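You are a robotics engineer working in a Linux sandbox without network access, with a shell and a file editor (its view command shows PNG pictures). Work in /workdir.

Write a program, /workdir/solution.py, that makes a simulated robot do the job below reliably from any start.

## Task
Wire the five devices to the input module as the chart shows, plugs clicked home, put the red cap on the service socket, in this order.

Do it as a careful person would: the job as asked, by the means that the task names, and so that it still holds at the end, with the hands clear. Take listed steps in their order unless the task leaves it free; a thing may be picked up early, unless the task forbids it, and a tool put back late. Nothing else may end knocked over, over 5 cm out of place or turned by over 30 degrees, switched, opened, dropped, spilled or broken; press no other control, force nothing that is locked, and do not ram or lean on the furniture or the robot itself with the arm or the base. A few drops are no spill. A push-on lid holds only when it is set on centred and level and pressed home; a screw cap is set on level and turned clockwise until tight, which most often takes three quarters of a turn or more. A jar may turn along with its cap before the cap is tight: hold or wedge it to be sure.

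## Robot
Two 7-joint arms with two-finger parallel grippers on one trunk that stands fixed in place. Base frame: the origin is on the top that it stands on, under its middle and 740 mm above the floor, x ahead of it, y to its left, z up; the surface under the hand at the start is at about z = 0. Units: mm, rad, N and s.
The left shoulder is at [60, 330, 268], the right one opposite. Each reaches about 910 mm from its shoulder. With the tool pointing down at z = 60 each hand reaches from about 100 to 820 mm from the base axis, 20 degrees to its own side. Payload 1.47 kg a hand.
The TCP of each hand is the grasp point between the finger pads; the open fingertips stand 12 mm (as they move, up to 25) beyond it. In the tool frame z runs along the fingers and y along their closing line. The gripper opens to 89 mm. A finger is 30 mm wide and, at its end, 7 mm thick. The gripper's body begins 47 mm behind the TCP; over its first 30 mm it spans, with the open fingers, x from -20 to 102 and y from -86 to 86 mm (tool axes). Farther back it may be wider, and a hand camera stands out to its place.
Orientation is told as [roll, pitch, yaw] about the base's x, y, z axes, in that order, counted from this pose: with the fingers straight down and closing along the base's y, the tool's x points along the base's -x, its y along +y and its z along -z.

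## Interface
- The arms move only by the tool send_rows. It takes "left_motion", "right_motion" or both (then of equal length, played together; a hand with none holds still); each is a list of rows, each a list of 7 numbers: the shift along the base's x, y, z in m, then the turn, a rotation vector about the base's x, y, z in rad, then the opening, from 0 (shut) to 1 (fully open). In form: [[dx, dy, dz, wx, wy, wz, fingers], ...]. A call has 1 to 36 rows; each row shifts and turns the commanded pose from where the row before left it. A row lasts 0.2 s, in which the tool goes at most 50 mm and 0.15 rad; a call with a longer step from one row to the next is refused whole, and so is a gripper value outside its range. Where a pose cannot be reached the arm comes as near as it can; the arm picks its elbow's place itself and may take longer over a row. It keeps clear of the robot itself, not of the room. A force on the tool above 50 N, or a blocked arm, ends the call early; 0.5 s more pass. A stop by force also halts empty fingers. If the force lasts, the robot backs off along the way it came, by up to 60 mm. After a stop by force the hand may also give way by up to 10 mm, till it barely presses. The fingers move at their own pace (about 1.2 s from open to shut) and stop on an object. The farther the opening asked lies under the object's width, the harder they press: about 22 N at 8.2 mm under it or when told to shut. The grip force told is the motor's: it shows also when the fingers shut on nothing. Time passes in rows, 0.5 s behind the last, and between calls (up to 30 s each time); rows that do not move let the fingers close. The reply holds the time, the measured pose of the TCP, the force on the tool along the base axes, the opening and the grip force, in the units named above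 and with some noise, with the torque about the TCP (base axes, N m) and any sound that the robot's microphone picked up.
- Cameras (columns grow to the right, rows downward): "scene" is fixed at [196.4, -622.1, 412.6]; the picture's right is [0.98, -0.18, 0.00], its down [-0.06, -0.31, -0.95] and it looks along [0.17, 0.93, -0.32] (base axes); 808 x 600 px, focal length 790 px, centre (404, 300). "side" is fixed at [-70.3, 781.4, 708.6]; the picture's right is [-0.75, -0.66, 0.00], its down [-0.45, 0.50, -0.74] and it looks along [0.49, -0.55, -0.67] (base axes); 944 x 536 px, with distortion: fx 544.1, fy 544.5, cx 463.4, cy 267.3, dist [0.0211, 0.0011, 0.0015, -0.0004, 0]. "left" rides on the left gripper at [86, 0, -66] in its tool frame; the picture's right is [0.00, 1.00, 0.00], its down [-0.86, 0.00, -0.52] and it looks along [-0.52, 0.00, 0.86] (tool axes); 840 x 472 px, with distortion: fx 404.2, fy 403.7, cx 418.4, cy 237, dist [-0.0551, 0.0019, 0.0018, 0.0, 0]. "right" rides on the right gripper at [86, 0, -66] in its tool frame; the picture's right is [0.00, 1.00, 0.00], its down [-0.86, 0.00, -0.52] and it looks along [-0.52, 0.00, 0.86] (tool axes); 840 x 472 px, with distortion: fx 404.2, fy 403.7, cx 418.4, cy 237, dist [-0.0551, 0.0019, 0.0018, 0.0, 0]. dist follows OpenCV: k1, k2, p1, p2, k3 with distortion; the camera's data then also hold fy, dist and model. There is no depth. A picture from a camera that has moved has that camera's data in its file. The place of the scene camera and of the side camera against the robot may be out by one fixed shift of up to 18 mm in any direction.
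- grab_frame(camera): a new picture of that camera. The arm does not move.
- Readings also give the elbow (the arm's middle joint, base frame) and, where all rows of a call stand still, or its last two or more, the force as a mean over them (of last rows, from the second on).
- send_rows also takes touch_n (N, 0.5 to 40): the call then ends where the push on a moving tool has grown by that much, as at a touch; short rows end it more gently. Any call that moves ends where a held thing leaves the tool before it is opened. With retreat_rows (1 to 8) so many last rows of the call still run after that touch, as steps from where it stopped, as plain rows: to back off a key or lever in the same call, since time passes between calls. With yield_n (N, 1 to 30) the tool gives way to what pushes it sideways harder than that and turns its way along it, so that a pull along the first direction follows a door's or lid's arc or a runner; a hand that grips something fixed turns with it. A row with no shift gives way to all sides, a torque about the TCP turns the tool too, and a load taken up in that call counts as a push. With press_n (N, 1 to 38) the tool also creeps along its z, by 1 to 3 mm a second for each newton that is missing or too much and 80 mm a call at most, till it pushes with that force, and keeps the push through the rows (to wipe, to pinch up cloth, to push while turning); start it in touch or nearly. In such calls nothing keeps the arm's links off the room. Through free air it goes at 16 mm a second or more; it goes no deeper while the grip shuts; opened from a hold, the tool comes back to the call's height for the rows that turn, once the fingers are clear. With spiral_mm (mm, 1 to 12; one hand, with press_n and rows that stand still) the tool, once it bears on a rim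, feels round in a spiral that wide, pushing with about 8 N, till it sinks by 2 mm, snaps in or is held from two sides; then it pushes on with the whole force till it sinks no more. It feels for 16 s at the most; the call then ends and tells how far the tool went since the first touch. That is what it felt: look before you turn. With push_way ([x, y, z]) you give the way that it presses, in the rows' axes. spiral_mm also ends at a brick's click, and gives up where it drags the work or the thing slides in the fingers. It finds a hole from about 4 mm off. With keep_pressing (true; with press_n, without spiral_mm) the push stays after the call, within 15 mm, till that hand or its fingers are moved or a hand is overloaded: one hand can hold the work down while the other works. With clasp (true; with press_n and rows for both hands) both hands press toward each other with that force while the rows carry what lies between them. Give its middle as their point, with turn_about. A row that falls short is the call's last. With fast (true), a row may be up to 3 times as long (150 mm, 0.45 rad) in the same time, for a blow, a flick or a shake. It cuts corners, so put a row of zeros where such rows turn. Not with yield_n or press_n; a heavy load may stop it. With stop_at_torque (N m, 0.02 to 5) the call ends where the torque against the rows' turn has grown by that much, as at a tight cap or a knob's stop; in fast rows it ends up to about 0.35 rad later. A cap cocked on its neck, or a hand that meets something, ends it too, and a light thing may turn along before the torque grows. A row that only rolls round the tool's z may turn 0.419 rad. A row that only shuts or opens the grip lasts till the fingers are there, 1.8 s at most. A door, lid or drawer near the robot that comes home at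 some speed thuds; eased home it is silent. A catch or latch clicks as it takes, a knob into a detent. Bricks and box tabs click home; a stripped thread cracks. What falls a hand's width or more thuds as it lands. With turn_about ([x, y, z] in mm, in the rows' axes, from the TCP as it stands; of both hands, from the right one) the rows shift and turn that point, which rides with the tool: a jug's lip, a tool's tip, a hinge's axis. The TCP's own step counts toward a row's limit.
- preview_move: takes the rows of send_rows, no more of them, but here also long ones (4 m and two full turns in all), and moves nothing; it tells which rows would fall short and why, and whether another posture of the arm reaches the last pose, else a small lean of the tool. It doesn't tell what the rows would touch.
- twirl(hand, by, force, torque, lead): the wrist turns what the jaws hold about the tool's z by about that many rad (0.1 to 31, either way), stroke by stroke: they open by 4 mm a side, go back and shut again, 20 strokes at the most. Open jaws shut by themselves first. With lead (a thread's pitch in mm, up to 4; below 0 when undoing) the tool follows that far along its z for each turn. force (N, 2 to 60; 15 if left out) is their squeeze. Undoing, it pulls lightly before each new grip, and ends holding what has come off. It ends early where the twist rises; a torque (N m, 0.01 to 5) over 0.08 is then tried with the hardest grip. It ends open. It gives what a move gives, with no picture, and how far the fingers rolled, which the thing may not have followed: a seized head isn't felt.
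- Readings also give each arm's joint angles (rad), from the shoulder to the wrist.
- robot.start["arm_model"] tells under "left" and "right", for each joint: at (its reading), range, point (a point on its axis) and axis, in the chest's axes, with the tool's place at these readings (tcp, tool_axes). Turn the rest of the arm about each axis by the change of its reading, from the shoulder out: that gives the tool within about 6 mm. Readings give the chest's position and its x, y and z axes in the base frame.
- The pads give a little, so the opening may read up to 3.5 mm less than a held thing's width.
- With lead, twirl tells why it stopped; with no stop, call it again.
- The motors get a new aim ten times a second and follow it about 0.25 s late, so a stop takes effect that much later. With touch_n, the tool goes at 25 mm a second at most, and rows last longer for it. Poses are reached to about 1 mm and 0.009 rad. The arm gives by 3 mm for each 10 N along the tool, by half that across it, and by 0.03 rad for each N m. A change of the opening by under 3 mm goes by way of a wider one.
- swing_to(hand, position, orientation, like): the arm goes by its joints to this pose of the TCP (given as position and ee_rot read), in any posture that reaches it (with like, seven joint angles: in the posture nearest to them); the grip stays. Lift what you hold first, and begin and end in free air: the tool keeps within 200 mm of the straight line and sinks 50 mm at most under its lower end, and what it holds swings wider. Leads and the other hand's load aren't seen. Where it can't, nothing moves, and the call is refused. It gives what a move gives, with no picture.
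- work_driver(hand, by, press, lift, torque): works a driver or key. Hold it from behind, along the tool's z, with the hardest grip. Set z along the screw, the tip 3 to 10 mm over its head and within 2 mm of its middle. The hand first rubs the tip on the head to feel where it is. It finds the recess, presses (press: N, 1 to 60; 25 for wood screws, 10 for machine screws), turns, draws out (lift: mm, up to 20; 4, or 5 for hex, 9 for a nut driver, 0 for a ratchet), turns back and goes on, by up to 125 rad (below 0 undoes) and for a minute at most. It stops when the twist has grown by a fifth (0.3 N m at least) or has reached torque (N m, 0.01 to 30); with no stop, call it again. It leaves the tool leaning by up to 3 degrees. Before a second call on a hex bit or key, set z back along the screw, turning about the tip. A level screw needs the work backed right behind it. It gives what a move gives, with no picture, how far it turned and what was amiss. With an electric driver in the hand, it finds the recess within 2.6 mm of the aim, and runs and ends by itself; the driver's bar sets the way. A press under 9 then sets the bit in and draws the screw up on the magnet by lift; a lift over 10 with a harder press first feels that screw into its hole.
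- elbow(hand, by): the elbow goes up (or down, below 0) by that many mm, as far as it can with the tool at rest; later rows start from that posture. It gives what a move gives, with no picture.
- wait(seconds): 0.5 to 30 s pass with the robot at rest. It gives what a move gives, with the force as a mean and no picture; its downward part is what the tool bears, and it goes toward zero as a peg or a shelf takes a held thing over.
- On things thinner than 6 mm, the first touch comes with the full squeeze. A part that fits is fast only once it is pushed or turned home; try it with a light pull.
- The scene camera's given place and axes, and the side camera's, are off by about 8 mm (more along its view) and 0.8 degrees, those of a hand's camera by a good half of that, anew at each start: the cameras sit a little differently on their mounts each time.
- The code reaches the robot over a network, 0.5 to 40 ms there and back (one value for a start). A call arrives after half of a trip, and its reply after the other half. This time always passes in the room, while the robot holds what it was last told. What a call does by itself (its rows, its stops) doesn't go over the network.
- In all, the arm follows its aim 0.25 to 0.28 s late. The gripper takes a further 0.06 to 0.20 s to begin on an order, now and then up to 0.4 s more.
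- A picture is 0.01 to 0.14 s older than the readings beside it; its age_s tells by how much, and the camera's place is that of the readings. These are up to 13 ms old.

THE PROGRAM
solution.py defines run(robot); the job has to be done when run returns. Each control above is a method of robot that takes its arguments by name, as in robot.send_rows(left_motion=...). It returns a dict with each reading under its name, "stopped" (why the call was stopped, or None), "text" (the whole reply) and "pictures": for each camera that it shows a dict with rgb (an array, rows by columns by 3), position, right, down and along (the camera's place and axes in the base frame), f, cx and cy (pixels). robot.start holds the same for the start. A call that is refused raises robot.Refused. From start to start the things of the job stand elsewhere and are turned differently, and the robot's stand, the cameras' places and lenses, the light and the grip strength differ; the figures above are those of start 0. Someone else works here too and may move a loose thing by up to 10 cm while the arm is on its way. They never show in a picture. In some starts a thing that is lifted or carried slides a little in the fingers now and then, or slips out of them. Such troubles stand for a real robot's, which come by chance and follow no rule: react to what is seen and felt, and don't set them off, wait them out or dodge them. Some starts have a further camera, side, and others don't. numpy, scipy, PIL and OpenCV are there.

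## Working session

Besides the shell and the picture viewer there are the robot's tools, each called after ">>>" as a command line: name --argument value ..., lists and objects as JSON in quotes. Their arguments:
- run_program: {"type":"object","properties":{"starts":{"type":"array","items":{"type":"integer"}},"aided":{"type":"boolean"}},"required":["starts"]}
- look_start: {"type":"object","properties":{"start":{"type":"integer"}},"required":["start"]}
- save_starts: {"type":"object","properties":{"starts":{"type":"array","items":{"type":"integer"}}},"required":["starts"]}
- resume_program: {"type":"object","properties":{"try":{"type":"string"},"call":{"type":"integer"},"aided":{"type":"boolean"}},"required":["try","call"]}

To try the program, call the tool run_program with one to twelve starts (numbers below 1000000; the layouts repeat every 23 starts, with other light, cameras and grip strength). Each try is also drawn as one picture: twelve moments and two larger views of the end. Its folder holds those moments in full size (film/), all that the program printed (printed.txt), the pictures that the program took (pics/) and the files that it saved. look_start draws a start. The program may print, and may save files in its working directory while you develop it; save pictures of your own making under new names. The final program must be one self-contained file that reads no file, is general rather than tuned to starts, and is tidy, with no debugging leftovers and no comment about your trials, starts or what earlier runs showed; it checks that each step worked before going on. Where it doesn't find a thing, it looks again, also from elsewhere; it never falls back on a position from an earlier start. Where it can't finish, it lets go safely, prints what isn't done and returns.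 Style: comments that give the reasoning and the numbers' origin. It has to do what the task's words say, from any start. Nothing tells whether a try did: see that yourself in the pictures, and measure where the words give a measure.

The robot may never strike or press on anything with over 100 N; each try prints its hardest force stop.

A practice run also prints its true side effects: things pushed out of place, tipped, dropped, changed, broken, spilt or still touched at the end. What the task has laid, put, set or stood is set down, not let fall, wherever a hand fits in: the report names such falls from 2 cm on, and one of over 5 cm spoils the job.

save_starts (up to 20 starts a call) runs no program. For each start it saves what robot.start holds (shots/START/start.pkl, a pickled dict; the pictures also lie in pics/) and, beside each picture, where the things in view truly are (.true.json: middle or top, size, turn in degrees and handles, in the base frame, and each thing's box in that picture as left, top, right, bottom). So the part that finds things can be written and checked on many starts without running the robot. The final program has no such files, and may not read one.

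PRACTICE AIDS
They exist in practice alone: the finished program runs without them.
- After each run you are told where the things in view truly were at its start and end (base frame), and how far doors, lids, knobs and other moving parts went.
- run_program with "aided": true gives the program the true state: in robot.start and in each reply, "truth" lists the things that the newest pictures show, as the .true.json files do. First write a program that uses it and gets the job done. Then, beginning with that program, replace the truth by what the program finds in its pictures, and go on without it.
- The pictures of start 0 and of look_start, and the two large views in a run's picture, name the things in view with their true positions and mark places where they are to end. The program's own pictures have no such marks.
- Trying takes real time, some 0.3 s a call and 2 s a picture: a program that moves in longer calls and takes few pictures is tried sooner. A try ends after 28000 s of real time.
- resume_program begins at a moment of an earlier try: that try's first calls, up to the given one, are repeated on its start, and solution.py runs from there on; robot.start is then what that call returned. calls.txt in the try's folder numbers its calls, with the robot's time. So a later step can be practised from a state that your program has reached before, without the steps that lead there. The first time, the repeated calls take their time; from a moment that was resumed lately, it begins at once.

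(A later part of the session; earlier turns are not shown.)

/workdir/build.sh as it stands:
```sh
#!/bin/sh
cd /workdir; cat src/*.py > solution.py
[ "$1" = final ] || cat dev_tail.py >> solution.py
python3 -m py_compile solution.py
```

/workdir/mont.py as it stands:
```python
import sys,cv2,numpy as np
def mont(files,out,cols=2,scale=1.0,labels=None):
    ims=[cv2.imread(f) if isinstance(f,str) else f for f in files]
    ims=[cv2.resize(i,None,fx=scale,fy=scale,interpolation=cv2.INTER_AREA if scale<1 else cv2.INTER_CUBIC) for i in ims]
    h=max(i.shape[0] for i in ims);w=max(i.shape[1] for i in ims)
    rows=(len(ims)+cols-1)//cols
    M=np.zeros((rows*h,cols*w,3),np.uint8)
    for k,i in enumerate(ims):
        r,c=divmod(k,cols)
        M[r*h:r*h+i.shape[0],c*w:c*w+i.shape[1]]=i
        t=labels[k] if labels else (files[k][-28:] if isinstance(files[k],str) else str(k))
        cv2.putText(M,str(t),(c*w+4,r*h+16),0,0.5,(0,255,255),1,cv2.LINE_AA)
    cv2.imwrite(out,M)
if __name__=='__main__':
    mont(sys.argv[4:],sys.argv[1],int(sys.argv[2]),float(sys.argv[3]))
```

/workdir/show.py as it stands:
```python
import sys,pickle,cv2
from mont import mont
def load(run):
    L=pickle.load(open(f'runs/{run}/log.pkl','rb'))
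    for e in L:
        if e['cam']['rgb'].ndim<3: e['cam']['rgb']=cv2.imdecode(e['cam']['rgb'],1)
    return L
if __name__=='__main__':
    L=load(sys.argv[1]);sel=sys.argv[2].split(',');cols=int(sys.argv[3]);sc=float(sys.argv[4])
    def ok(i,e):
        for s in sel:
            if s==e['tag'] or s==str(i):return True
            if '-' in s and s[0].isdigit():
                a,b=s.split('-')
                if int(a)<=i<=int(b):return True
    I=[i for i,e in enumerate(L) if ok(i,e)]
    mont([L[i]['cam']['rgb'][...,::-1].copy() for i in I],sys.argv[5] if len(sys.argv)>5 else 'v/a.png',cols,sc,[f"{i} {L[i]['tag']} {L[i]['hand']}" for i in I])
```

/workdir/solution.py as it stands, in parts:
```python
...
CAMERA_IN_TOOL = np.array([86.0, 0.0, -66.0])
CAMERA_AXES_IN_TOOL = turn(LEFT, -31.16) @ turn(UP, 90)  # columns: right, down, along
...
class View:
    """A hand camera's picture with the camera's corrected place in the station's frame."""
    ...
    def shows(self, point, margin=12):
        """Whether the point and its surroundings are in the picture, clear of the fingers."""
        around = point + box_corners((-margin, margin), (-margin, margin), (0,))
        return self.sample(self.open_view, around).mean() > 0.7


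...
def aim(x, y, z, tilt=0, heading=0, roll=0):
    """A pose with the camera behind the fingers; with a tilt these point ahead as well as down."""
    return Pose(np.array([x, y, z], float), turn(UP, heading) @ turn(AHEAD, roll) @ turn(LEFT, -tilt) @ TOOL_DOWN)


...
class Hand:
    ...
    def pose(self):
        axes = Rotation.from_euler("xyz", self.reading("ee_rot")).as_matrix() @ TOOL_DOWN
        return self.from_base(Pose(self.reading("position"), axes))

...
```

>>> run_program --starts '[0]' --aided true

```text
start 0: the program ran to its end; ended at 48 s after 59 calls; force stops 0; side effects: none; picture: runs/010_start0/film.png
truly, at the start (base frame, mm): yellow lead middle [182.0, 536.0, 3.0]; yellow plug middle [307.0, 546.0, 8.0], turned -106.0 degrees; yellow plug middle [282.0, 461.0, 8.0], turned -106.0 degrees; orange lead middle [260.0, 314.0, 4.0]; orange plug middle [380.0, 350.0, 8.0], turned -89.0 degrees; orange plug middle [373.0, 271.0, 8.0], turned -93.0 degrees; purple lead middle [260.0, 340.0, 3.0]; purple plug middle [362.0, 401.0, 8.0], turned -80.0 degrees; purple plug middle [390.0, 316.0, 8.0], turned -85.0 degrees; black lead middle [155.0, 177.0, 3.0]; black plug middle [272.0, 221.0, 8.0], turned -90.0 degrees; black plug middle [272.0, 134.0, 8.0], turned -90.0 degrees; blue lead middle [248.0, -7.0, 3.0]; blue plug middle [372.0, 5.0, 8.0], turned -105.0 degrees; blue plug middle [349.0, -80.0, 8.0], turned -105.0 degrees; service socket middle [452.0, 250.0, 90.0], turned -90.0 degrees
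truly, at the end (base frame, mm): yellow lead middle [182.0, 536.0, 3.0]; yellow plug middle [307.0, 546.0, 8.0], turned -106.0 degrees; yellow plug middle [282.0, 461.0, 8.0], turned -106.0 degrees; orange lead middle [260.0, 314.0, 4.0]; orange plug middle [380.0, 350.0, 8.0], turned -89.0 degrees; orange plug middle [373.0, 271.0, 8.0], turned -93.0 degrees; purple lead middle [260.0, 340.0, 3.0]; purple plug middle [362.0, 401.0, 8.0], turned -80.0 degrees; purple plug middle [390.0, 316.0, 8.0], turned -85.0 degrees; black lead middle [155.0, 177.0, 3.0]; black plug middle [272.0, 221.0, 8.0], turned -90.0 degrees; black plug middle [272.0, 134.0, 8.0], turned -90.0 degrees; blue lead middle [248.0, -7.0, 3.0]; blue plug middle [372.0, 5.0, 8.0], turned -105.0 degrees; blue plug middle [349.0, -80.0, 8.0], turned -105.0 degrees; service socket middle [452.0, 250.0, 90.0], turned -90.0 degrees
left dict_keys(['at', 'range', 'point', 'axis', 'slides', 'tcp', 'tool_axes'])
right dict_keys(['at', 'range', 'point', 'axis', 'slides', 'tcp', 'tool_axes'])
L -130 [(-60, 0), (-30, 1), (0, 1), (30, 1)]
L -176 [(-60, 1), (-30, 1), (0, 1), (30, 1)]
L -200 [(-60, 1), (-30, 1), (0, 1), (30, 1)]
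L -230 [(-60, 1), (-30, 1), (0, 1), (30, 1)]
[1.24, 0.66, -0.32, 1.59, 0.24, 0.94, -2.31] [147.9 127.3 467.4]
R 150 [(-30, 1), (0, 1), (30, 1), (60, 1)] [(-30, 1), (0, 1), (30, 1), (60, 1)]
R 200 [(-30, 1), (0, 1), (30, 1), (60, 1)] [(-30, 1), (0, 1), (30, 1), (60, 1)]
R 250 [(-30, 1), (0, 1), (30, 1), (60, 1)] [(-30, 1), (0, 1), (30, 1), (60, 1)]
R 280 [(-30, 0), (0, 0), (30, 0), (60, 0)] [(-30, 0), (0, 0), (30, 0), (60, 0)]
every row is in reach
[1.25, 0.55, -0.36, 1.46, 0.2, 1.17, -2.29] [ 137.  -152.2  492.8]
[0.87, -0.96, -0.61, 2.31, -0.5, 1.68, -2.72] [ -57.7 -511.8  473.6]
cpu 0
```

```bash
cd /workdir && tail -4 runs/008_start1/detail.txt | cut -c1-330; tail -3 runs/008_start0/detail.txt | cut -c1-330; cat > t_cov.py <<'EOF'
from solution import *
import pickle
from show import load
e=load('009_start1')[7]
def fake(pose,gap):
    ax=pose.axes@CAMERA_AXES_IN_TOOL
    return View({**e['cam'],'position':pose.tcp+pose.axes@CAMERA_IN_TOOL,'right':ax[:,0],'down':ax[:,1],'along':ax[:,2]},gap,np.zeros(10))
def cov(views,ys,z,xs=(-260,-220,-180,-140,-100,-70,-50,-35,-20)):
    for x in xs: print(f'{x:5}',''.join(str(sum(v.shows(np.array([x,y,z]),14) for v in views)) for y in ys))
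for gap in (0,24,88.7):
    print('scan gap',gap); cov([fake(aim(-130,y,235,-28),gap) for y in (-350,-230,-110,10,130,250)],range(-480,440,12),8,(-330,-290,-100,-70,-50,-35,-20))
for gap,tilt in ((88.7,-18),(88.7,-8)):
  for z in (8,45):
    print('look gap',gap,tilt,z); cov([fake(aim(-75,y,175,tilt),gap) for y in (-35,35)],range(-300,301,10),z,(-200,-170,-140,-70,-50,-35,-20))
EOF
./build.sh final; python3 t_cov.py
```

```text
>> look_over 
   l 404.5 [ -83.9 -215.4  175. ] e [-0.4 11.7  0. ] f [-0.2 -0.7 -0.2] o 23.3  ['left hand out of reach, approached as far as the arm can: row 1 (row 1: joint 1 at its end (1 is at the shoulder); short by 11.0 mm and 0.0 rad)']
>> recover 
   l 408.2 [-99.4 280.  329.5] e [-0.  -0.5 -1.3] f [ 0.1 -0.1 -0.2] o 23.3  
   r 671.5 [-130.3 -141.9  273.7] e [ -0.3 -21.4  -1.3] f [-0.5  0.2 -0.2] o 23.9  ['right hand out of reach, approached as far as the arm can: row 1 (row 1: joint 1 at its end (1 is at the shoulder); short by 20.0 mm and 0.0 rad)']
>> recover 
   r 674.2 [-101.1 -630.8  331.4] e [-1.8 -0.4  1.4] f [ 0.7 -0.3 -0.1] o 23.9  
scan gap 0
 -330 22233333333334444444444555555555566666665555555555444444444433333333332222222
 -290 22233333333334444444444555555555566666665555555555444444444433333333332222222
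 -100 22333332222233344333334445544444555665555444455444433334433332222333333222222
  -70 22333332222233334333334444544444555565555444445444433333433332222233333222222
  -50 22333222222233322233334443334444555444555444433344433332223332222222333222222
  -35 23332222222333222233344433334445554444555444333344433322223332222222333222222
  -20 23222222222322222222343333333345444444445533333333442222222233222222223322222
scan gap 24
 -330 22233333333334444444444555555555566666665555555555444444444433333333332222222
 -290 22233333333334444444444555555555566666665555555555444444444433333333332222222
 -100 22332222223343222233445433334455654444556554333344544322223343322222333222222
  -70 22332222223333222223444433333455554444456544333334543322222343222222233222222
  -50 21222222223222222222323333333343444444445333333333422222222232222222222122222
  -35 12222222222332222222234333333334544444444343333333323222222232322222222122222
  -20 12222222112332222211233233332234434444334432333322332122222233212222222211222
scan gap 88.7
 -330 22233333333334444444444555555555566666665555555555444444444433333333332222222
 -290 22233333333334444444444555555555566666665555555555444444444433333333332222222
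 -100 22333332233344444334445544544555665565566555445445544433444443332233333222112
  -70 12332222222344333333334433334444554444555444333344433333334442222222333111111
  -50 11322222222243333333324333333443544444455343333334423333333442222222233111111
  -35 12222222222333333333233333333334444444444333333333323333333332222222222111111
  -20 12222222222333333333333333333334444444444433333333333333333333222222222211111
look gap 88.7 -18 8
 -200 0011111112222222222222222222222222222222222222222222211111110
 -170 0111111122222222222222222222222222222222222222222222211111110
 -140 1111111222222222222222222222222222222222222222222222221111111
  -70 1111112222222222222222222222222222222222222222222222222111111
  -50 1111122222222222222222222222222222222222222222222222222211111
  -35 1111122222222122222212222222222222222222122222212222222211111
  -20 1111222222221112222111222222222222222221112222111222222221111
look gap 88.7 -18 45
 -200 0000001100000110000000000000000000000000000000111000011100000
 -170 0000011111112222222222222222222222222222222222222111111100000
 -140 0000111111122222222222222222222222222222222222222211111110000
  -70 0001111111222222222222222222222222222222222222222221111111000
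  -50 0011111112222221222222122222222222222212222221222222111111100
  -35 0011111112222211222221122222222222222211222221122222111111100
  -20 0111111122221111111111111122222222211111111111111222211111110
look gap 88.7 -8 8
 -200 0000000000000000000000000000000000000000000000000000000000000
 -170 0001111111222222222222222222222222222222222222222221111111000
 -140 0011111112222222222222222222222222222222222222222222111111100
  -70 1111112222222222222222222222222222222222222222222222222111111
  -50 1111112222222222222222222222222222222222222222222222222211111
  -35 1111122222222222222222222222222222222222222222222222222211111
  -20 1111222222222222222222222222222222222222222222222222222221111
look gap 88.7 -8 45
 -200 0000000000000000000000000000000000000000000000000000000000000
 -170 0000000111111011111100000000000000000000011111101111110000000
 -140 0000001111111222222222222222222222222222222222221111111000000
  -70 0001111111222222222222222222222222222222222222222221111111000
  -50 0011111112222222222222222222222222222222222222222222111111100
  -35 0011111112222222222222222222222222222222222222222222211111110
  -20 0111111122222211222221122222222222222211222221122222211111110
```

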